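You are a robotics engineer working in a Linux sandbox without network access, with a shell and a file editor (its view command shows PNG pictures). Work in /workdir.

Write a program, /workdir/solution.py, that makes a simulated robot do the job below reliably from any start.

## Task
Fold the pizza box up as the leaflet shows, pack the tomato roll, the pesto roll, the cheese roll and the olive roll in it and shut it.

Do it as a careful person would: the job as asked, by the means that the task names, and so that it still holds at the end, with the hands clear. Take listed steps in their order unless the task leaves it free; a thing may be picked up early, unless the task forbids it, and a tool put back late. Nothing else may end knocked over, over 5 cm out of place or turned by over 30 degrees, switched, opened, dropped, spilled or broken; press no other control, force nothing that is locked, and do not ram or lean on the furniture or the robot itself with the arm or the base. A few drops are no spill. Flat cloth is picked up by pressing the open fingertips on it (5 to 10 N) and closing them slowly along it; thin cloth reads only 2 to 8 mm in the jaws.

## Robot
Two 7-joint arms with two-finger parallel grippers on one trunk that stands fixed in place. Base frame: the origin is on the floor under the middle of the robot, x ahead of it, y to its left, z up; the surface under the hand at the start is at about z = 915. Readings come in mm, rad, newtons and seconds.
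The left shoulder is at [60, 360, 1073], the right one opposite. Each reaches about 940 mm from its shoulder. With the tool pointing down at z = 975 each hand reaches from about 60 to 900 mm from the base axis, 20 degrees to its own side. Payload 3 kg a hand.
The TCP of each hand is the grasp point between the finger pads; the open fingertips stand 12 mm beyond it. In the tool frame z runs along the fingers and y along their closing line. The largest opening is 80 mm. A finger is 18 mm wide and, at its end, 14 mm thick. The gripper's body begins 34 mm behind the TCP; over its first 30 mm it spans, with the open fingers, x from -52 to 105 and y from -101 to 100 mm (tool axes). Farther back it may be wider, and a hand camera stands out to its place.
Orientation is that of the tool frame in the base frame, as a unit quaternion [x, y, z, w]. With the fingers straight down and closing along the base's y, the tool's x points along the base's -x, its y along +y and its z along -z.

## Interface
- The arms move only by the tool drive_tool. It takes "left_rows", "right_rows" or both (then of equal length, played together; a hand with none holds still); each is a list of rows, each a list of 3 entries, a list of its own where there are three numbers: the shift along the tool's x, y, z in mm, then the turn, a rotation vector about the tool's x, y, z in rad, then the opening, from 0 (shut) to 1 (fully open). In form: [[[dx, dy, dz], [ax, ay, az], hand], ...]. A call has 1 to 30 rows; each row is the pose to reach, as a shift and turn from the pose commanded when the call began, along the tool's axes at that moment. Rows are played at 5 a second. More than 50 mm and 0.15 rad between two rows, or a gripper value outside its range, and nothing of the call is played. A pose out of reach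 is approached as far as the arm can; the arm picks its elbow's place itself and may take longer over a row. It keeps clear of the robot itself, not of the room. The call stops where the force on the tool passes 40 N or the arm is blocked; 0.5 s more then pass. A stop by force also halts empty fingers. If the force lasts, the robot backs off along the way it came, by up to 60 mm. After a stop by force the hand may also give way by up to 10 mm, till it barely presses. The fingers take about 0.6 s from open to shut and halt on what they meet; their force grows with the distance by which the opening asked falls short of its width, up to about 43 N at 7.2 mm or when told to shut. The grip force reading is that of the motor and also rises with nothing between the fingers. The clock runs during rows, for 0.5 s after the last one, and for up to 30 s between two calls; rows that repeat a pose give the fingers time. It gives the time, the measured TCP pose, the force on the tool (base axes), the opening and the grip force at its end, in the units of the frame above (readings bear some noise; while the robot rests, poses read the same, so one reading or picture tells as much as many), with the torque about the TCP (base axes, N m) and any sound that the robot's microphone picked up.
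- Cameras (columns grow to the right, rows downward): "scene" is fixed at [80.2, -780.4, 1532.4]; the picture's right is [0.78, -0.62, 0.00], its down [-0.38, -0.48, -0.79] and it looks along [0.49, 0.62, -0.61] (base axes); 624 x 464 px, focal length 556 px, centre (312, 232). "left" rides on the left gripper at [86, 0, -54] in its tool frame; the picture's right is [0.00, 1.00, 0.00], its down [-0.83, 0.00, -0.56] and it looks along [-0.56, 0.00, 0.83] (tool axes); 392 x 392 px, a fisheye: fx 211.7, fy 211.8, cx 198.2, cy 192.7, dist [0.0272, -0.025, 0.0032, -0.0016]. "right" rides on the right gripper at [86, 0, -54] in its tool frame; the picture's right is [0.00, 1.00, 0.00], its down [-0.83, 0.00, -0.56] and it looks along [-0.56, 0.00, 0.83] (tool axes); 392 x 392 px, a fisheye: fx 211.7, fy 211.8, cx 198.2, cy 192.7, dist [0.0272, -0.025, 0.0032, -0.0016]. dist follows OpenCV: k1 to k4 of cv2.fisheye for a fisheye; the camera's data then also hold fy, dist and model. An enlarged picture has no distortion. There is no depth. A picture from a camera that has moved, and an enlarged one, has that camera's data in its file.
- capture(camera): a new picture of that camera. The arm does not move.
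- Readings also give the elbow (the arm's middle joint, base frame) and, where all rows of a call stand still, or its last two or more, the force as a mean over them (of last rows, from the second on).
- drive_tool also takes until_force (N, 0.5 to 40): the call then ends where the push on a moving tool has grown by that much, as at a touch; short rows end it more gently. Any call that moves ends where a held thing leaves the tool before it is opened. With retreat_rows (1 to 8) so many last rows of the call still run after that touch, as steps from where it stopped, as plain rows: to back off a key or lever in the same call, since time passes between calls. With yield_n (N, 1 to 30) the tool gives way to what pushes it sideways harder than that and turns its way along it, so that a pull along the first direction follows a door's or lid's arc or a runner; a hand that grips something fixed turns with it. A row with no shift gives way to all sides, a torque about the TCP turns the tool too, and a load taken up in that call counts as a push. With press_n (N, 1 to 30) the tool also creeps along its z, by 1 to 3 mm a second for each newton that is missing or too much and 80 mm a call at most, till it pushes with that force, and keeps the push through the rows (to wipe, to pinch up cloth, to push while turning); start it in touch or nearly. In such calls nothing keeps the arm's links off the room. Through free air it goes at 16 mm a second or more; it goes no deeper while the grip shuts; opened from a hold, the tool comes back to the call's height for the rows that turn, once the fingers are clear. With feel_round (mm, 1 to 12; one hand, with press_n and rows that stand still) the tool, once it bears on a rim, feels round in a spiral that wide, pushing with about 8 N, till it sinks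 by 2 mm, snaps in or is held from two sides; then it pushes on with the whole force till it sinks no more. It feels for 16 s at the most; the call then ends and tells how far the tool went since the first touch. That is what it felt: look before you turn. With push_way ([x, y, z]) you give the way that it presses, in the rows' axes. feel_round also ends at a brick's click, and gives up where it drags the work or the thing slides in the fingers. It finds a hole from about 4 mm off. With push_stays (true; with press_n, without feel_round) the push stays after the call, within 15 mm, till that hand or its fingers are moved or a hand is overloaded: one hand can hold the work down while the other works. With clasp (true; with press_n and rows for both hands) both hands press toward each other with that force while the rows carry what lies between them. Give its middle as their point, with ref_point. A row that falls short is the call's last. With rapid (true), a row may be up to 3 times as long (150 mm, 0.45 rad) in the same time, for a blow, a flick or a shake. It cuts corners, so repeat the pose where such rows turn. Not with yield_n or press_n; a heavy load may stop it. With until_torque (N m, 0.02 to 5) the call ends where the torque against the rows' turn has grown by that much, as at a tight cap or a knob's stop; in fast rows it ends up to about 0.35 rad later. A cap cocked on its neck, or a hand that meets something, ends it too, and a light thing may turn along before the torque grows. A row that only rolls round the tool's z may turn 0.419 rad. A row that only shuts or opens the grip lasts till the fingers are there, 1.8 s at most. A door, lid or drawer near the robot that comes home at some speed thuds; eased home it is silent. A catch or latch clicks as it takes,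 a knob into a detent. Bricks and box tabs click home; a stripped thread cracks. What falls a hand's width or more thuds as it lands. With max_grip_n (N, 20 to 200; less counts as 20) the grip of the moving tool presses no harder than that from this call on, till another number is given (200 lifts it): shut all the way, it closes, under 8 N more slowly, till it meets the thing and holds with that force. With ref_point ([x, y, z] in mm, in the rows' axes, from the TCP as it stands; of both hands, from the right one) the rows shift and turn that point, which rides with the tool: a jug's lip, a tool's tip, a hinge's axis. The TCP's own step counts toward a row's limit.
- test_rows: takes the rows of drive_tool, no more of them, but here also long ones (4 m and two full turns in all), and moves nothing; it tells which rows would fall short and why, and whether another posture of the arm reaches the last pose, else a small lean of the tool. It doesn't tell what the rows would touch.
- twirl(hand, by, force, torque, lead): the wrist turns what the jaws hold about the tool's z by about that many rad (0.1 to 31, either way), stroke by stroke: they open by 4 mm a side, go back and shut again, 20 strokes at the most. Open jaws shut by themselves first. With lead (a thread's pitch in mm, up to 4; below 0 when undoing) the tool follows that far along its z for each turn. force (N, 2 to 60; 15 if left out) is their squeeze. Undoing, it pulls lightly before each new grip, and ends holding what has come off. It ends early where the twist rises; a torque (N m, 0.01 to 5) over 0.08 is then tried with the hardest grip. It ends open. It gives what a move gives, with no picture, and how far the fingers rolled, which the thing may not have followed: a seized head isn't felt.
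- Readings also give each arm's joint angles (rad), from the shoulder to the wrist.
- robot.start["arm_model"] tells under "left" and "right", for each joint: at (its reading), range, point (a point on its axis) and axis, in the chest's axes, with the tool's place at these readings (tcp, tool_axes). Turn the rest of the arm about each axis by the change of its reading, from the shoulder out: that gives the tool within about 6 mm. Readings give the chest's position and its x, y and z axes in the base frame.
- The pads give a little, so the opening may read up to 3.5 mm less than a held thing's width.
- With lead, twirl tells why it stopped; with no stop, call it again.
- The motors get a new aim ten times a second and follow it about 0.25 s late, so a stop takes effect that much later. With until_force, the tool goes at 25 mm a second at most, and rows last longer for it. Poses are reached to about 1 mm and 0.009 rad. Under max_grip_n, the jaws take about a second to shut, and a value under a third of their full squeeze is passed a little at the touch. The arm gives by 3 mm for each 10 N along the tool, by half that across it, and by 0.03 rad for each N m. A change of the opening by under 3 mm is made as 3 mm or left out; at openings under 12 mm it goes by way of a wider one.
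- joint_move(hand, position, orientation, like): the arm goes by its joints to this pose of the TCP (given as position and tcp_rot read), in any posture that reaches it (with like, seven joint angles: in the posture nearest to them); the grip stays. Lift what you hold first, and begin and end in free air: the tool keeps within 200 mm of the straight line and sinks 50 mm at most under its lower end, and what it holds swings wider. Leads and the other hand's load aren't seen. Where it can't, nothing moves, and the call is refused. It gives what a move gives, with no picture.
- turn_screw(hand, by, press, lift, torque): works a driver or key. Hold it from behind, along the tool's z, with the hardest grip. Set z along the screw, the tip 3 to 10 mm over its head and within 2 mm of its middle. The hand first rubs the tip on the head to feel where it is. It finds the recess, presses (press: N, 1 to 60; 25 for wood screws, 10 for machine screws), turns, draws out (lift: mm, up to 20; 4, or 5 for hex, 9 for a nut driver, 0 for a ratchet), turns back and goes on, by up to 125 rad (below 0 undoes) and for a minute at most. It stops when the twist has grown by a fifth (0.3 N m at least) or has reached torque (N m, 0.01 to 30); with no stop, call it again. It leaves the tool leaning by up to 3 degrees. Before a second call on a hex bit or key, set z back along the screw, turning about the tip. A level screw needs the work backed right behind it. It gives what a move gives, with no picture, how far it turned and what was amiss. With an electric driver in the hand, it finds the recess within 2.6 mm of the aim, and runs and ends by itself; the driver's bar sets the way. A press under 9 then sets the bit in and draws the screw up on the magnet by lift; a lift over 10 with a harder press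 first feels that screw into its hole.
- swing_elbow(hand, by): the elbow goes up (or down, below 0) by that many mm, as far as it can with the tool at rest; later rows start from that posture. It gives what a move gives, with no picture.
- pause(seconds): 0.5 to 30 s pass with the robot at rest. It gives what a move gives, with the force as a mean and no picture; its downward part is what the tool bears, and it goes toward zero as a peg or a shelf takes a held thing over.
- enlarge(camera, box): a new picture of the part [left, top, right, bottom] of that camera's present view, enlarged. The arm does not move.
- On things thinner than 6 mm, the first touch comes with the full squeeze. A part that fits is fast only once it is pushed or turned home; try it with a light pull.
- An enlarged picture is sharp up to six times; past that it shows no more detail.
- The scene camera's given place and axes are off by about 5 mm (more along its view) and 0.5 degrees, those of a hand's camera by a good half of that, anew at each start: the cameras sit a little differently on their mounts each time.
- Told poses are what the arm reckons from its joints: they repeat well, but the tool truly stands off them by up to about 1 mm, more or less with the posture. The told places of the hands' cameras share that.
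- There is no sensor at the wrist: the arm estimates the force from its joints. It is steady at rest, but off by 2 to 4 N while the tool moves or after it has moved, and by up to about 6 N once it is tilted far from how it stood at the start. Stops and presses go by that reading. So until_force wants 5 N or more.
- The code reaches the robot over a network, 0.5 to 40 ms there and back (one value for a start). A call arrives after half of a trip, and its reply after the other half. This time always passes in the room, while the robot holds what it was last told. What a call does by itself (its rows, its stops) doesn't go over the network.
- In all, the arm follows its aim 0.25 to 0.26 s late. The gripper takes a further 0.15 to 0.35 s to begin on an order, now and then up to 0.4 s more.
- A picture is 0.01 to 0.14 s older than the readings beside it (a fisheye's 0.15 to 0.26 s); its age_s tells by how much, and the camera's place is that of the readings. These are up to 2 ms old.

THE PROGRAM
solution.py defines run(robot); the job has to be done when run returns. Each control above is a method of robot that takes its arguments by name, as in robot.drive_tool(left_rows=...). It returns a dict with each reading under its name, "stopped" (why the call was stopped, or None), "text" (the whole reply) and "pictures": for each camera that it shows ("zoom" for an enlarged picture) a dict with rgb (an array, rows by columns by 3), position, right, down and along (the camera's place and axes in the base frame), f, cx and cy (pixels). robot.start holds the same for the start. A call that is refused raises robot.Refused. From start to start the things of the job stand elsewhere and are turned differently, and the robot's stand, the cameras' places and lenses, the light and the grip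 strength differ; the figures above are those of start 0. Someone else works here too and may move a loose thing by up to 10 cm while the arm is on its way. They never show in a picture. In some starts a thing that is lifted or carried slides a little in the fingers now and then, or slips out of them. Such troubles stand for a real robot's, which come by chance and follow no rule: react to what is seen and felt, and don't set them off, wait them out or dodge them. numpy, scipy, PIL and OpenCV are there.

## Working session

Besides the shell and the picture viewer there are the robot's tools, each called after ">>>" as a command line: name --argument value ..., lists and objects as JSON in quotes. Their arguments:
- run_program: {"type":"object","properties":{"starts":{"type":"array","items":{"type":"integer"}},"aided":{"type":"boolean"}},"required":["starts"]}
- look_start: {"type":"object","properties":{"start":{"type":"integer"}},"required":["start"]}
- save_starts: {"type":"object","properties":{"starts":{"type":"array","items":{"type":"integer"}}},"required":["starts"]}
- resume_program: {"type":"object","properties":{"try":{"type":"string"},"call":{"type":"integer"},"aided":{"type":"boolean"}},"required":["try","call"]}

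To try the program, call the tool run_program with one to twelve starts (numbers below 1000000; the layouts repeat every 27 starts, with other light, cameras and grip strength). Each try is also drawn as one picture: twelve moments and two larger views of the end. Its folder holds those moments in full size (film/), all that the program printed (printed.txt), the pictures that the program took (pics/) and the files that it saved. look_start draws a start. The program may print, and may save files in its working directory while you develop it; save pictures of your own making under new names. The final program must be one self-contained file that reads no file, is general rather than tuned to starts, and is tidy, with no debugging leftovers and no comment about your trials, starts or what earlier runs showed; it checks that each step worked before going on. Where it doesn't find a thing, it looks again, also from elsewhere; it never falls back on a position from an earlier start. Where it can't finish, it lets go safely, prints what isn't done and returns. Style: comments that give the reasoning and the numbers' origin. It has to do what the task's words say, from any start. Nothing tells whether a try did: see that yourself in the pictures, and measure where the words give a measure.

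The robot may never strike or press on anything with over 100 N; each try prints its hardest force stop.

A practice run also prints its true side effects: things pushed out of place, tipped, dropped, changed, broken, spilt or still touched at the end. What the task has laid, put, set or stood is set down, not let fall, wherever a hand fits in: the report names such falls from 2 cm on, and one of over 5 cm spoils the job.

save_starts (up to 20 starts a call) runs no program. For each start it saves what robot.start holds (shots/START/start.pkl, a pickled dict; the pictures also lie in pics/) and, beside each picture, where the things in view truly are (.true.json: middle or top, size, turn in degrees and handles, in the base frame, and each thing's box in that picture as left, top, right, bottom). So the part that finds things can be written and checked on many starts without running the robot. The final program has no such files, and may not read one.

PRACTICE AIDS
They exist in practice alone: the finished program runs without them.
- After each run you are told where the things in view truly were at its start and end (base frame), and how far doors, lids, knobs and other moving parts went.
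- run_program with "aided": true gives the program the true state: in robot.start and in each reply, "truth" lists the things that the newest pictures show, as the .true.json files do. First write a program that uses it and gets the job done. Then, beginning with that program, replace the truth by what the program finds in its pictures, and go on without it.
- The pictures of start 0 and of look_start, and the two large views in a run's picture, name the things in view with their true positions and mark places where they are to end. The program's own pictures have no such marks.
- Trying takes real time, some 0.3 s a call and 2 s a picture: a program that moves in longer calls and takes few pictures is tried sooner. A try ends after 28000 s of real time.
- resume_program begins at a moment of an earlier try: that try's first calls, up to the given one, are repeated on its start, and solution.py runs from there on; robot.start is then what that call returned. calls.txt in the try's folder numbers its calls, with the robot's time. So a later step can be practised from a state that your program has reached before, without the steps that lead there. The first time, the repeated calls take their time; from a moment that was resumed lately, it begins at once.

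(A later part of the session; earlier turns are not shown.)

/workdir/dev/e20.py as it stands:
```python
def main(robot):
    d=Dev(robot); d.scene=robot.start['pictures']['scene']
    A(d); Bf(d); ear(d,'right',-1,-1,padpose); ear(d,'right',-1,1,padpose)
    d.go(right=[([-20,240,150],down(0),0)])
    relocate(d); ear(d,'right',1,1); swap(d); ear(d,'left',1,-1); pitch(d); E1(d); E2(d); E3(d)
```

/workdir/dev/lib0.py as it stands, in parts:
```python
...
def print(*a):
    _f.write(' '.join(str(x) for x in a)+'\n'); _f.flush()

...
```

View /workdir/start0/pics/000_scene.png

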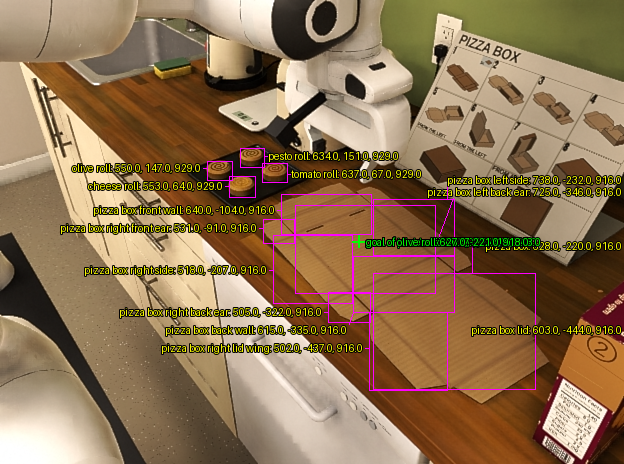

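```bash
cd /workdir && cat dev/fake.py dev/dry.py dev/lg.sh dev/sheet.py dev/rect.py; cat geo.py | head -50; cat shots/0/pics/*scene.true.json | head -c 3000
```

```text
# kinematic stand-in for the robot: reach, joint limits and clearances, no physics
import numpy as np,pickle,sys
from scipy.spatial.transform import Rotation as Rot
DH=[(0,.333,0),(0,0,-90),(0,.316,90),(.0825,0,90),(-.0825,.384,-90),(0,0,90),(.088,0,90)]
LO=np.array([-2.862,-1.728,-2.862,-3.037,-2.862,.017,-2.862]); HI=np.array([2.862,1.728,2.862,-.105,2.862,3.717,2.862])
SP={1:[(0,-.08,0,.055),(0,-.03,0,.06),(0,0,-.12,.06),(0,0,-.17,.06),(0,0,-.25,.07)],2:[(0,0,.03,.055),(0,0,.08,.055),(0,-.12,0,.055),(0,-.17,0,.055)],
3:[(0,0,-.06,.05),(0,0,-.1,.06),(.08,.06,0,.052),(.08,.02,0,.052)],4:[(0,0,.02,.052),(0,0,.06,.052),(-.08,.095,0,.055),(-.08,.06,0,.052)],
5:[(0,.03,0,.05),(0,.082,0,.05),(0,0,-.22,.055),(0,.03,-.17,.055),(0,.05,-.12,.048),(0,.06,-.06,.048)],
6:[(0,0,0,.05),(.04,.015,0,.05),(.085,.035,0,.05),(.085,-.02,0,.05)],7:[(0,0,.07,.046),(.02,.04,.08,.025),(.04,.02,.08,.025),(.04,.06,.085,.02),(.06,.04,.085,.02)]}
HS=[(0,y,z,r) for y in(-78,-45,-15,15,45,78) for z,r in((-57,24),(-80,26))]+[(86,0,-60,20),(60,0,-70,16),(0,0,0,14),(0,0,-20,20)]
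def Tm(a,d,al,q):
    ca,sa=np.cos(np.radians(al)),np.sin(np.radians(al)); c,s=np.cos(q),np.sin(q)
    return np.array([[c,-s,0,a*1000],[s*ca,c*ca,-sa,-sa*d*1000],[s*sa,c*sa,ca,ca*d*1000],[0,0,0,1]])
class Arm:
    def __init__(s,h,j):
        s.h=h; s.g=1 if h=='right' else -1; s.B=np.eye(4); s.B[:3,3]=[60,-360*s.g,740]
        s.q=np.array([s.g*j[0],j[1],s.g*j[2],-j[3],s.g*j[4],np.pi-j[5],s.g*(j[6]+np.pi/4)])
        s.E=np.eye(4); s.E[2,3]=207; s.E[:3,:3]=Rot.from_rotvec([0,0,np.pi-s.g*np.pi/4]).as_matrix()
    def fk(s,q):
        T=s.B; L=[]
        for (a,d,al),x in zip(DH,q): T=T@Tm(a,d,al,x); L.append(T)
        return L,T@s.E
    def ik(s,p,R):
        q=s.q.copy()
        for i in range(60):
            L,T=s.fk(q); e=np.r_[(p-T[:3,3])/300,Rot.from_matrix(R@T[:3,:3].T).as_rotvec()]
            if i>3 and np.linalg.norm(e)<3e-4: break
            J=np.array([np.r_[np.cross(l[:3,2],T[:3,3]-l[:3,3])/300,l[:3,2]] for l in L]).T
            x=(2*q-LO-HI)/(HI-LO)
            if q[3]>-.48 and (np.linalg.pinv(J)@e)[3]>0: J[:,3]=0
            pass; W=np.diag(np.where(abs(x)>.97,.02,1)); Ji=W@J.T@np.linalg.inv(J@W@J.T+(2e-4+.05*(e@e)*(i>8))*np.eye(6))
            n=-.12*x**9; n[2]-=.04*q[2]
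            dq=Ji@e+((np.eye(7)-Ji@J)@n if i<4 else 0); dq*=min(1,.2/max(1e-9,abs(dq).max())); q=np.clip(q+dq,LO,HI); q[3]=min(q[3],-.47)
        L,T=s.fk(q); e=np.linalg.norm(p-T[:3,3])+300*np.linalg.norm(Rot.from_matrix(R@T[:3,:3].T).as_rotvec())
        if e<25: s.q=q
        return e
    def spheres(s):
        L,T=s.fk(s.q); o=[]
        for k,v in SP.items():
            v=np.array(v)*1000; o.append(np.c_[v[:,:3]@L[k-1][:3,:3].T+L[k-1][:3,3],v[:,3],np.full(len(v),k)])
        v=np.array(HS,float); o.append(np.c_[v[:,:3]@T[:3,:3].T+T[:3,3],v[:,3],np.full(len(v),8)])
        return np.vstack(o)
class Refused(Exception): pass
class Fake:
    fake=True; Refused=Refused
    def __init__(s,start=0,box=None,xe=435,say=True):
        st=pickle.load(open(f'/workdir/shots/{start}/start.pkl','rb')); s.A={h:Arm(h,st[h+'_joint angles']) for h in('left','right')}
        s.w={'left':80,'right':80}; s.t=0; s.box=box; s.xe=xe; s.cmd={h:a.fk(a.q)[1] for h,a in s.A.items()}; s.pics=st['pictures']; s.start=s.reply(); s.rep=''
    def reply(s):
        r={'stopped':None,'text':'','t':round(s.t,1),'pictures':s.pics,'truth':[{'name':'pizza box','centre':[s.box[0],s.box[1],916],'yaw':s.box[2],'tilt':0}]}
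        for h,a in s.A.items():
            T=s.cmd[h]; r.update({h+'_position':T[:3,3].tolist(),h+'_tcp_rot':Rot.from_matrix(T[:3,:3]).as_quat().tolist(),h+'_ft_force':[0,0,0],h+'_torque':[0,0,0],h+'_gripper_width':s.w[h],h+'_grip_force':0,h+'_joint angles':a.q.tolist(),h+'_elbow':a.fk(a.q)[0][3][:3,3].tolist()})
        return r
    def capture(s,**k): return s.reply()
    enlarge=pause=capture
    def gap(s):
        a,b=s.A['left'].spheres(),s.A['right'].spheres(); D=np.linalg.norm(a[:,None,:3]-b[None,:,:3],axis=2)-a[:,None,3]-b[None,:,3]
        i,j=np.unravel_index(D.argmin(),D.shape); return D[i,j],int(a[i,4]),int(b[j,4])
    def drive_tool(s,left_rows=None,right_rows=None,**k):
        rows={h:r for h,r in(('left',left_rows),('right',right_rows)) if r}; c0=dict(s.cmd); g=(999,0,0); err={h:0 for h in rows}; lim={h:(9,0) for h in rows}; low={h:999 for h in rows}
        for i in range(len(next(iter(rows.values())))):
            for h,r in rows.items():
                D=np.eye(4); D[:3,3]=r[i][0]; D[:3,:3]=Rot.from_rotvec(r[i][1]).as_matrix(); T=c0[h]@D
                assert np.linalg.norm(T[:3,3]-s.cmd[h][:3,3])<50.01, 'row too long'
                s.cmd[h]=T; s.w[h]=max(2.6,80*r[i][2]); a=s.A[h]
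                err[h]=max(err[h],a.ik(T[:3,3],T[:3,:3])); m=np.minimum(a.q-LO,HI-a.q); m[3]=min(m[3],-.47-a.q[3]); lim[h]=min(lim[h],(m.min(),m.argmin()+1))
                P=a.spheres(); P=P[(P[:,4]>2)&((P[:,4]<8)|(P[:,3]>20))]; dx=np.maximum(0,s.xe-P[:,0]); low[h]=min(low[h],(np.hypot(dx,np.maximum(0,P[:,2]-915))-P[:,3]).min())
            g=min(g,s.gap()); s.t+=.2
        s.t+=.5; s.res=(g,err,lim,low)
        s.rep=f'gap {g[0]:.0f} L{g[1]}R{g[2]} '+' '.join(f"{h[0]}: "+(f'ERR {err[h]:.0f} ' if err[h]>1 else '')+f'lim {lim[h][0]:.2f} j{lim[h][1]} low {low[h]:.0f}' for h in rows)
        return s.reply()
import sys,os; sys.path.insert(0,'/workdir/dev'); from fake import *
# usage: dry.py [all] start:xe:xc ...   runs solution.py on the stand-in
BOX={0:(628,-220,174,435),1:(725,-241,193,585),4:(625,-111,182,435),6:(534,-223,176,285),7:(715,-87,150,535),8:(728,-338,195,585),3:(621,-218,190,385),12:(674,-289,157,535)}
os.chdir('/tmp'); every='all' in sys.argv
for a in [a for a in sys.argv[1:] if a!='all']:
    n=int(a) if ',' not in a else 0; B=BOX[n] if ',' not in a else (int(a.split(',')[0])+190,int(a.split(',')[1]),180,int(a.split(',')[0])); G={}; exec(open('/workdir/solution.py').read(),G); f=Fake(n,B[:3],B[3]); G['XE']=B[3]; print('start',a)
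    go=G['Dev'].go; fr=G['Dev'].frame; dt=f.drive_tool; reps=[]
    def dt2(**k):
        r=dt(**k); g,err,lim,low=f.res; reps.append((f.rep,g[0]<35 or max(err.values())>1 or min(low.values())<5)); return r
    f.drive_tool=dt2
    def go2(s,*a,**k):
        reps.clear(); r=go(s,*a,**k)
        for rep,bad in reps:
            if bad or (every and k.get('tag')): print('  ',s.n,k.get('tag',''),rep)
        return r
    G['Dev'].go=go2; G['Dev'].frame=lambda s: None if hasattr(s,'c') else fr(s)
    G['run'](f); print('   t',round(f.t))
#!/bin/bash
# show only tagged moves, pictures and trouble
grep -vE "^# [0-9]+  t [0-9.]+ [LR] tip.* g [0-9.]+ other [0-9]+  $" runs/$(printf %03d $1)_*/log.txt | cut -c1-${2:-260}
import sys,glob
from PIL import Image,ImageDraw
# usage: sheet.py run [cols] [w] [pattern/ids...]
run=sorted(glob.glob(f'/workdir/runs/{int(sys.argv[1]):03d}_*'))[0]
cols=int(sys.argv[2]); w=int(sys.argv[3]); sel=sys.argv[4:]
fs=[f for f in sorted(glob.glob(run+'/pics/*.png')) if not f.split('/')[-1].startswith('000')]
if sel and sel[0]=='film': fs=sorted(glob.glob(run+'/film/*.png')); sel=sel[1:]
if sel:
    if sel[0].isdigit(): fs=[f for f in fs if int(f.split('/')[-1].split('_')[0]) in map(int,sel)]
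    else: fs=[f for f in fs if sel[0] in f.split('/')[-1]]
ims=[Image.open(f).convert('RGB') for f in fs]
h=max(int(w*i.height/i.width) for i in ims) if all(i.width==i.height for i in ims) else int(w*464/624)
W=Image.new('RGB',(w*cols,h*((len(ims)+cols-1)//cols)))
for k,(i,f) in enumerate(zip(ims,fs)):
    s=min(w/i.width,h/i.height); i=i.resize((int(i.width*s),int(i.height*s)),Image.LANCZOS); ImageDraw.Draw(i).text((3,3),f.split('/')[-1][:-4],fill=(255,255,0)); W.paste(i,((k%cols)*w,(k//cols)*h))
W.save('/workdir/pics/s.png'); print(W.size,len(ims))
import json,numpy as np,cv2,glob,sys
def proj(C,P):
    d=P-np.array(C['position']); x=d@np.array(C['right']); y=d@np.array(C['down']); z=d@np.array(C['along'])
    if C.get('model')=='fisheye':
        r=np.hypot(x,y); t=np.arctan2(r,z); k=C['dist']; td=t*(1+k[0]*t**2+k[1]*t**4+k[2]*t**6+k[3]*t**8); s=td/np.maximum(r,1e-9)
        return C['cx']+C['f']*x*s,C['cy']+C['fy']*y*s
    return C['cx']+C['f']*x/z,C['cy']+C['f']*y/z
def rect(f,c,yaw,U,V,s,z=918):
    C=json.load(open(f[:-4]+'.json')); im=cv2.imread(f)
    v,u=np.meshgrid(np.arange(V[0],V[1],1/s),np.arange(U[0],U[1],1/s)); a=np.radians(yaw)
    P=np.stack([c[0]+u*np.cos(a)-v*np.sin(a),c[1]+u*np.sin(a)+v*np.cos(a),u*0+z],-1)
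    x,y=proj(C,P); return cv2.remap(im,x.astype('f4'),y.astype('f4'),cv2.INTER_CUBIC)
if __name__=='__main__':
    fs=sorted(glob.glob('runs/024*/pics/*zoom.png')); print(fs); s=2.6
    parts=[rect(fs[k],(628,-220),174,(-150,150),V,s) for k,V in((0,(-215,0)),(2,(0,160)),(4,(160,370)))]
    im=np.hstack(parts); im=cv2.convertScaleAbs(im,alpha=1.5)
    for v in range(-200,370,20): x=int((v+215)*s); cv2.line(im,(x,0),(x,8),(255,255,255)); cv2.putText(im,str(v),(x-12,20),0,.33,(255,255,255)); cv2.line(im,(x,int(150*s)-3),(x,int(150*s)+3),(255,255,255))
    for u in range(-140,150,10):
        y=int((u+150)*s); cv2.putText(im,str(u),(0,y+3),0,.3,(255,255,255))
        for v in range(-200,370,20): cv2.circle(im,(int((v+215)*s),y),1,(255,255,0),-1) if u%20==0 else None
    cv2.imwrite('pics/s.png',im); print(im.shape)
import json,glob,numpy as np,pickle
seen={}
for s in range(14):
    T={}
    for f in glob.glob(f'shots/{s}/pics/*.true.json'):
        for t in json.load(open(f))['things']: T[t['name']]=t
    b=T['pizza box']; c=np.array(b['centre']); y=np.radians(b['yaw'])
    R=np.array([[np.cos(y),-np.sin(y),0],[np.sin(y),np.cos(y),0],[0,0,1]])
    st=pickle.load(open(f'shots/{s}/start.pkl','rb'))
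    print(s,b['centre'],b['size'],b['yaw'],'rolls',[(k[:2],T[k]['centre'][:2],T[k]['size'][0],T[k]['size'][2]) for k in T if 'roll' in k and 'box' not in k],st['left_position'],st['right_position'],st['chest position'],st['pictures']['scene']['position'])
    for k,t in T.items():
        if 'pivot' in t:
            seen.setdefault(k,[]).append(np.r_[R.T@(np.array(t['pivot'])-c),R.T@(np.array(t['centre'])-c),R.T@np.array(t['axis']),R.T@(np.array(t['handles'][0])-c) if 'handles' in t else [0,0,0],t['shut_open']])
        elif k not in seen: seen[k]=None; print('   ',t)
np.set_printoptions(precision=1,suppress=True,linewidth=200)
for k,v in seen.items():
    if v: print(k,len(v),np.mean(v,0),np.std(v,0).max())
{"time_s": 0.0, "things": [{"name": "pizza box", "centre": [628.0, -220.0, 916.0], "size": [173.0, 183.0, 3.0], "yaw": 174.0, "tilt": 0, "foot_top_z": [915.0, 918.0], "box": [295, 205, 435, 293]}, {"name": "tomato roll", "centre": [637.0, 67.0, 929.0], "size": [52.0, 52.0, 20.0], "yaw": -88.0, "tilt": 0, "foot_top_z": [919.0, 939.0], "box": [262, 163, 287, 182]}, {"name": "pizza box inside", "top": [627.0, -221.0, 918.0], "size": [146.0, 146.0], "yaw": 174.0}, {"name": "pesto roll", "centre": [634.0, 151.0, 929.0], "size": [52.0, 52.0, 20.0], "yaw": -18.0, "tilt": 0, "foot_top_z": [919.0, 939.0], "box": [240, 148, 264, 167]}, {"name": "cheese roll", "centre": [553.0, 64.0, 929.0], "size": [52.0, 52.0, 20.0], "yaw": 52.0, "tilt": 0, "foot_top_z": [919.0, 939.0], "box": [229, 176, 255, 197]}, {"name": "olive roll", "centre": [550.0, 147.0, 929.0], "size": [52.0, 52.0, 20.0], "yaw": 122.0, "tilt": 0, "foot_top_z": [919.0, 939.0], "box": [207, 161, 232, 180]}, {"name": "pizza box right back ear", "centre": [505.0, -322.0, 916.0], "handles": [[507.0, -343.0, 916.0]], "moves":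 "turns", "axis": [-0.99, 0.11, 0.0], "pivot": [507.0, -295.0, 916.0], "now": 0.0, "shut_open": [90.0, 0.0], "box": [328, 292, 370, 322]}, {"name": "pizza box right side", "centre": [518.0, -207.0, 916.0], "moves": "turns", "axis": [0.11, 0.99, 0.0], "pivot": [542.0, -210.0, 916.0], "now": 0.0, "shut_open": [90.0, 0.0], "box": [273, 235, 352, 303]}, {"name": "pizza box back wall", "centre": [615.0, -335.0, 916.0], "moves": "turns", "axis": [-0.99, 0.11, 0.0], "pivot": [617.0, -311.0, 916.0], "now": -0.0, "shut_open": [90.0, 0.0], "box": [353, 256, 454, 312]}, {"name": "pizza box right lid wing", "centre": [502.0, -437.0, 916.0], "handles": [[488.0, -446.0, 916.0]], "moves": "turns", "axis": [0.11, 0.99, 0.0], "pivot": [521.0, -435.0, 916.0], "now": 0.0, "shut_open": [90.0, 0.0], "box": [369, 312, 447, 390]}, {"name": "pizza box lid", "centre": [603.0, -444.0, 916.0], "moves": "turns", "axis": [-0.99, 0.11, 0.0], "pivot": [612.0, -358.0, 916.0], "now": 0.0, "shut_open": [90.0, 0.0], "box": [373, 273, 535, 389]}, {"name": "pizza box right front ear", "centre": [531.0, -91.0, 916.0], "handles": [[537.0, -68.0, 916.0]], "moves": "turns", "axis": [0.99, -0.11, 0.0], "pivot": [527.0, -120.0, 916.0], "now": -0.0, "shut_open": [90.0, 0.0], "box": [263, 219, 294, 243]}, {"name": "pizza box left back ear", "centre": [725.0, -346.0, 916.0], "handles": [[713.0, -365.0, 916.0]], "moves": "turns", "axis": [-0.99, 0.11, 0.0], "pivot": [728.0, -319.0, 916.0], "now": 0.0, "shut_open": [90.0, 0.0], "box": [435, 246, 472, 273]}, {"name": "pizza box front wall", "centre": [640.0, -104.0, 916.0], "moves": "turns", "axis": [0.99, -0.11, 0.0], "pivot": [638.0, -128.0, 916.0], "now": -0.0, "shut_open": [90.0, 0.0], "box": [281, 194, 371, 234]}, {"name": "pizza box left side", "centre": [738.0,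 -232.0, 916.0], "moves": "turns", "axis": [-0.11, -0.99, 0.0], "pivot": [714.0, -229.0, 916.0], "now": 0.0, "shu
```

```bash
cd /workdir && cat dev/lib0.py dev/s2.py dev/e20.py > solution.py && time python3 dev/dry.py all 0; ls runs/026*/ runs/026*/pics | head -80
```

```text
start 0
   4 drag gap 362 L8R5 r: lim 0.71 j7 low 45
   7 pre gap 136 L7R2 l: lim 0.00 j2 low 128 r: lim 0.23 j7 low 33
   9 hold gap 148 L7R2 r: lim 0.24 j7 low 24
   11 grip gap 182 L7R2 l: lim 0.05 j6 low 72
   12 lift gap 96 L8R5 l: lim 0.08 j6 low 73
   14 down gap 104 L8R5 l: lim 0.08 j6 low 73
   18 far 60 gap 154 L8R5 r: lim 0.81 j7 low 50
   20 far 146 gap 112 L8R5 r: lim 0.80 j7 low 68
   20 far 146 gap 113 L8R5 r: lim 0.81 j7 low 68
   26 ear -1 -1 gap 82 L8R8 r: lim 0.79 j4 low 46
   26 ear -1 -1 gap 97 L8R5 r: lim 0.79 j4 low 60
   31 ear -1 1 gap 112 L8R5 r: lim 0.66 j4 low 46
   31 ear -1 1 gap 112 L8R5 r: lim 0.73 j4 low 60
   36 slide gap 168 L4R2 l: lim 0.00 j3 low 49
   40 ear 1 1 gap 29 L7R5 r: lim 0.14 j4 low 57
   40 ear 1 1 gap 29 L7R5 r: lim 0.45 j4 low 64
   42  gap 33 L7R5 r: lim 0.37 j4 low 63
   46  gap -7 L4R3 r: lim 0.03 j4 low 115
   47  gap 19 L4R3 r: lim 0.06 j4 low 55
   48 rgrip gap 51 L4R3 r: lim 0.13 j4 low 55
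   53 ear 1 -1 gap 37 L6R5 l: lim 0.19 j2 low 57
   53 ear 1 -1 gap 37 L6R5 l: lim 0.18 j2 low 64
   61 pitch gap -10 L4R5 r: lim 0.16 j4 low 61
   63  gap -5 L4R5 r: lim 0.12 j4 low 61
   71 p1 gap 137 L8R8 l: lim 0.20 j2 low 80
   73 wall gap 134 L8R8 r: lim 0.11 j4 low 57
   74 p1b gap 111 L8R8 l: lim 0.20 j2 low 136
   76 p2 40 gap 84 L8R8 l: lim 0.18 j2 low 130
   78 p2 90 gap 48 L8R8 l: lim 0.15 j2 low 101
   80 p3 120 gap 38 L8R8 l: lim 0.15 j2 low 83
   82 p3 150 gap 38 L8R8 l: lim 0.15 j2 low 68
   84 p3 180 gap 43 L8R8 l: lim 0.15 j2 low 60
   86 pinch gap 50 L8R8 l: lim 0.16 j2 low 60
   t 155
runs/026_start0/:
calls.txt
film
film.png
joints.txt
log.txt
pics
printed.txt
solution.py

runs/026_start0/pics:
000_left.json
000_left.png
000_right.json
000_right.png
000_scene.json
000_scene.png
008_right.json
008_right.png
017_zoom.json
017_zoom.png
021_zoom.json
021_zoom.png
027_zoom.json
027_zoom.png
029_zoom.json
029_zoom.png
033_zoom.json
033_zoom.png
038_zoom.json
038_zoom.png
052_zoom.json
052_zoom.png
058_zoom.json
058_zoom.png
060_zoom.json
060_zoom.png
064_zoom.json
064_zoom.png
075_zoom.json
075_zoom.png
080_zoom.json
080_zoom.png
082_zoom.json
082_zoom.png
083_left.json
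083_left.png
real	0m2.088s
user	0m1.824s
sys	0m0.115s
```

```bash
cd /workdir && python3 - <<'E'
from PIL import Image
import glob
print(glob.glob('pics/*'))
E
cat runs/026*/log.txt | cut -c1-250 | head -90
```

```text
['pics/leaf.png', 'pics/s.png', 'pics/starts.png']
# 1  t 5.9 R tip [-158.2   45.5    8.8] err [-0.2  0.4  0.3] F [-0.2  0.3  1.3] w 80.0 g 0.1 other 2  
# 2  t 7.1 R tip [-158.    45.4    0.7] err [-0.   0.3  0.2] F [-0.5  0.   2.2] w 80.0 g 0.0 other 2  
# 3  t 8.4 R tip [-143.1   45.2    0.3] err [-0.1  0.2 -0.2] F [-2.4  0.6 -0.2] w 80.0 g 0.1 other 2  
# 4 drag t 11.9 R tip [-142.7   45.3    0.5] err [0.3 0.3 0. ] F [-1.7  0.7  0.1] w 80.0 g 0.1 other 2  
# 5  t 13.0 R tip [-129.5   45.6   99.5] err [ 0.5  0.6 -0.5] F [-1.  -0.3 -1.1] w 80.0 g 0.0 other 2  
# 6   | box [511.0, -209.0, 917.0] 180.0 tilt 0
# 7 pre t 19.8 L tip [166.  -65.8   1.8] err [-0.5 -0.8  0.2] F [1.1 3.9 0.8] w 28.2 g 0.1 R tip [-120.3   95.    14.8] err [ 0.7 -0.  -0.2] F [ 0.4  0.4 -0.7] w 0.0 g 33.5 other 4  
# 8  t 20.9 R tip [-120.6   95.2    7.1] err [0.4 0.2 1.1] F [1.5 0.8 2.8] w 0.0 g 33.9 other 4  
# 9 hold t 22.2 R tip [-120.7   95.1    6.2] err [0. 0. 0.] F [ 4.2  2.8 10.6] w 0.0 g 33.1 other 4  
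# 10  t 24.3 L tip [110.6 -65.    1.6] err [ 0.1 -0.   0. ] F [1.5 3.7 0. ] w 28.2 g 0.0 other 14  
# 11 grip t 26.0 L tip [110.8 -64.9   1.8] err [0.3 0.1 0.2] F [2.7 2.5 2.6] w 2.6 g 43.0 other 13  
# 12 lift t 30.8 L tip [ 30.  -66.6 167.4] err [ 3.5 -1.7  4.5] F [ 9.4 -7.6  6.4] w 2.6 g 43.0 other 12  
# 13  L_back_ear=-1 R_side=4 L_side=39 back_wall=10 L_lid_wing=10 lid=5 | box [547.0, -208.0, 994.0] 179.0 tilt 51
# 14 down t 33.9 L tip [109.4 -64.6   7.4] err [-0.6  0.4  0.8] F [0.2 6.1 3.8] w 2.6 g 42.8 other 12  
# 15  t 35.4 R tip [-140.1   18.3   63.8] err [-0.1 -1.7 -6.2] F [1.3 1.9 0. ] w 0.0 g 33.1 other 5  
# 16  R_side=11 L_side=9 | box [512.0, -207.0, 917.0] -180.0 tilt 0
# 17  t 37.0 R tip [-147.6  -17.3    5.2] err [ 0.5 -2.3 -6.3] F [-0.5  0.6  0.6] w 0.0 g 33.8 other 4  
# 18 far 60 t 38.9 R tip [-127.   -15.1   28.6] err [-4.9 -0.1 -1.4] F [-15.9   2.3   5.2] w 0.0 g 33.2 other 11  
# 20 far 146 t 46.1 R tip [-68.8 -16.8  21.4] err [-2.2 -1.8 -1.5] F [-7.8  1.2  7.8] w 0.0 g 33.2 other 8  
# 21  L_side=142 R_side=11 L_front_ear=-12 L_back_ear=-13 | box [508.0, -209.0, 916.0] 180.0 tilt 0
# 22  t 48.4 R tip [-124.1  -16.8   84.6] err [ 0.9 -1.8 -5.4] F [ 0.6 -0.5 -1.2] w 0.0 g 33.6 other 4  
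# 23  R_side=11 L_side=81 L_front_ear=-1 L_back_ear=-1 | box [512.0, -208.0, 917.0] -180.0 tilt 0
# 24  t 50.0 R tip [-113.3 -128.2    6.7] err [ 1.3 -2.2 -5.4] F [-0.   0.6  0.5] w 0.0 g 32.8 other 3  
# 25 ear -1 -1 t 55.1 R tip [ -52.5 -108.9   16.1] err [-4.1 -3.2 -1.8] F [-17.8  -7.1   3.2] w 0.0 g 33.7 other 18  
# 26  L_front_ear=52 front_wall=-3 wall_top=2 R_side=13 L_side=94 back_wall=1 | box [498.0, -219.0, 919.0] 176.0 tilt 2
# 27  t 57.2 R tip [ -74.2 -126.2   79.7] err [ 1.3 -1.  -5.7] F [ 0.  -0.1 -0.5] w 0.0 g 33.3 other 3  
# 28  t 59.6 R tip [-114.   123.8    5.3] err [ 0.6 -2.2 -6.7] F [0.6 0.6 0.6] w 0.0 g 33.3 other 4  
# 29 ear -1 1 t 64.8 R tip [-50.3  92.7  11.7] err [-0.3 -0.7 -6.2] F [-2.5  5.2  0.6] w 0.0 g 33.0 other 3  
# 30  L_back_ear=101 back_wall=-1 R_side=11 L_side=92 front_wall=1 wall_top=1 L_lid_wing=1 | box [511.0, -207.0, 918.0] 180.0 tilt 1
# 31  t 67.5 R tip [-75.  123.1  78.9] err [ 0.4 -2.1 -6.5] F [ 0.7  0.2 -1.4] w 0.0 g 33.1 other 3  
# 32  t 70.8 R tip [-20.2 238.9 143.7] err [-0.3 -1.1 -6.3] F [-1.2  0.2  0.3] w 0.0 g 33.1 other 2  
# 33  t 72.3 L tip [104.6 -65.   17.7] err [-0.2  0.1  0.8] F [2.1 2.1 2. ] w 2.6 g 42.6 other 1  
# 34 slide t 75.3 L tip [ 85.5 -64.9  27.9] err [-0.9  0.1  2.4] F [0.4 0.  4.4] w 2.6 g 42.9 other 0  
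# 35  t 76.8 L tip [ 98.1 -65.   24.6] err [-0.4  0.1  2.3] F [-0.8  1.8  4.4] w 2.6 g 43.0 other 1  
# 36  t 79.2 L tip [ 98.1 -65.   24.5] err [-0.3  0.1  2.2] F [-0.8  1.   0.4] w 23.7 g 0.2 other 1  
# 37  t 80.1 L tip [131.6 -65.7  78.9] err [ 0.1 -0.6 -0.6] F [-1.4  1.9  0.9] w 23.7 g 0.0 other 2  
# 38  t 82.3 L tip [   0.1 -169.8   14. ] err [0.1 0.2 0. ] F [-0.7 -0.2  1. ] w 80.0 g 0.1 other 2  
# 39  t 83.2 L tip [  -0.2 -170.2    6.1] err [-0.2 -0.2  2.1] F [-0.5 -0.7  7. ] w 80.0 g 0.0 other 1  
# 40 hold t 84.7 L tip [  -0.9 -169.1    6. ] err [0. 0. 0.] F [ 2.2 -5.3 14.9] w 80.0 g 0.0 other 1  
# 41  L_front_ear=25 L_lid_wing=1 | box [542.0, -210.0, 917.0] 180.0 tilt 0
# 42  t 87.9 R tip [138.9  18.2  23. ] err [ 0.8 -1.8 -5.5] F [-0.6  0.6  0.5] w 0.0 g 33.4 other 16  
# 44 near 146 t 95.5 R tip [67.2 18.2 19.9] err [ 0.7 -1.8 -3. ] F [3.8 1.1 7.8] w 0.0 g 33.4 other 17  
# 45  R_side=136 R_front_ear=-2 L_front_ear=25 R_back_ear=-2 L_side=81 | box [551.0, -209.0, 916.0] -178.0 tilt 0
# 46  t 98.1 R tip [125.2  59.4  84.2] err [ 0.2 -0.6 -5.8] F [-0.2 -0.9 -0.9] w 0.0 g 33.3 other 16  
# 47  L_front_ear=25 R_side=78 R_back_ear=-1 R_front_ear=-1 L_side=81 | box [551.0, -209.0, 917.0] -178.0 tilt 0
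# 48  t 99.4 R tip [114.7 124.8   6.4] err [-0.  -1.1 -5.6] F [-0.5  0.8  0.2] w 0.0 g 33.1 other 16  
# 49 ear 1 1 t 104.5 R tip [50.4 92.1 12. ] err [ 0.3 -1.3 -5.9] F [-0.5  4.4  0.9] w 0.0 g 32.7 other 16  
# 50  R_back_ear=120 back_wall=-1 R_side=80 L_front_ear=25 R_front_ear=-1 L_back_ear=54 | box [549.0, -208.0, 917.0] -179.0 tilt 0
# 51  t 107.4 R tip [ 76.  123.4  79.7] err [ 0.5 -1.8 -5.7] F [ 0.  -0.5 -0.5] w 0.0 g 33.1 other 16  
# 52  t 109.5 R tip [89.4 43.5 89.6] err [ 0.3 -1.5 -5.8] F [-0.9  1.8 -1.1] w 32.0 g 0.1 other 16  
# 53  t 110.6 R tip [90.3 44.2 19.9] err [ 1.2 -0.8 -5.5] F [-0.6 -0.  -0.5] w 32.0 g 0.1 other 17  
# 54  t 112.9 L tip [  60.6 -189.5   81.7] err [ 0.6  0.5 -8.3] F [-2.3 -0.7  0.3] w 0.0 g 33.3 other 1  
# 55 rgrip t 114.6 R tip [90.  44.5 20.1] err [ 0.9 -0.5 -5.3] F [0.7 1.1 2.1] w 2.6 g 43.0 other 3  
# 56  t 117.0 L tip [ 116.  -124.1    3.6] err [ 1.3  1.9 -8.4] F [-2.6 -0.2  1.3] w 0.0 g 33.0 other 0  
# 57 ear 1 -1 t 122.1 L tip [ 50.4 -92.9   9.5] err [ 0.4  0.6 -8.4] F [-1.7 -4.  -0.3] w 0.0 g 32.9 other 4  
# 58  R_front_ear=99 R_side=84 R_back_ear=64 L_front_ear=25 L_back_ear=53 | box [539.0, -211.0, 916.0] 180.0 tilt 0
# 59  t 124.8 L tip [  76.7 -124.3   76.4] err [ 1.2  0.9 -9. ] F [-1.1 -1.2 -0.4] w 0.0 g 33.1 other 2  
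# 60  t 126.9 L tip [  60.9 -378.7  252. ] err [ 0.9  1.2 -8. ] F [-0.8  0.6  0. ] w 80.0 g 0.0 other 4  
# 61 pitch t 131.9 R tip [ 88.6 -33.4 124.5] err [-0.2 -0.4 -3.4] F [-0.6  3.8  4.9] w 2.6 g 43.4 other 1  
# 62  R_side=82 R_back_ear=64 back_wall=-3 R_front_ear=54 L_back_ear=53 front_wall=14 L_side=65 lid=-2 wall_top=14 | box [541.0, -152.0, 996.0] 180.0 tilt 39
# 63  t 135.0 R tip [88.3 42.4 26. ] err [-0.6 -2.7  0.7] F [ 0.5 -5.9 16.2] w 2.6 g 43.2 other 1  
# 64  R_side=83 R_back_ear=64 back_wall=9 R_front_ear=52 L_back_ear=53 front_wall=1 L_side=65 | box [539.0, -202.0, 930.0] -179.0 tilt 9
# 65  R_side=83 R_back_ear=64 back_wall=9 R_front_ear=52 L_back_ear=53 front_wall=1 L_side=65 | box [539.0, -202.0, 930.0] -179.0 tilt 9
```

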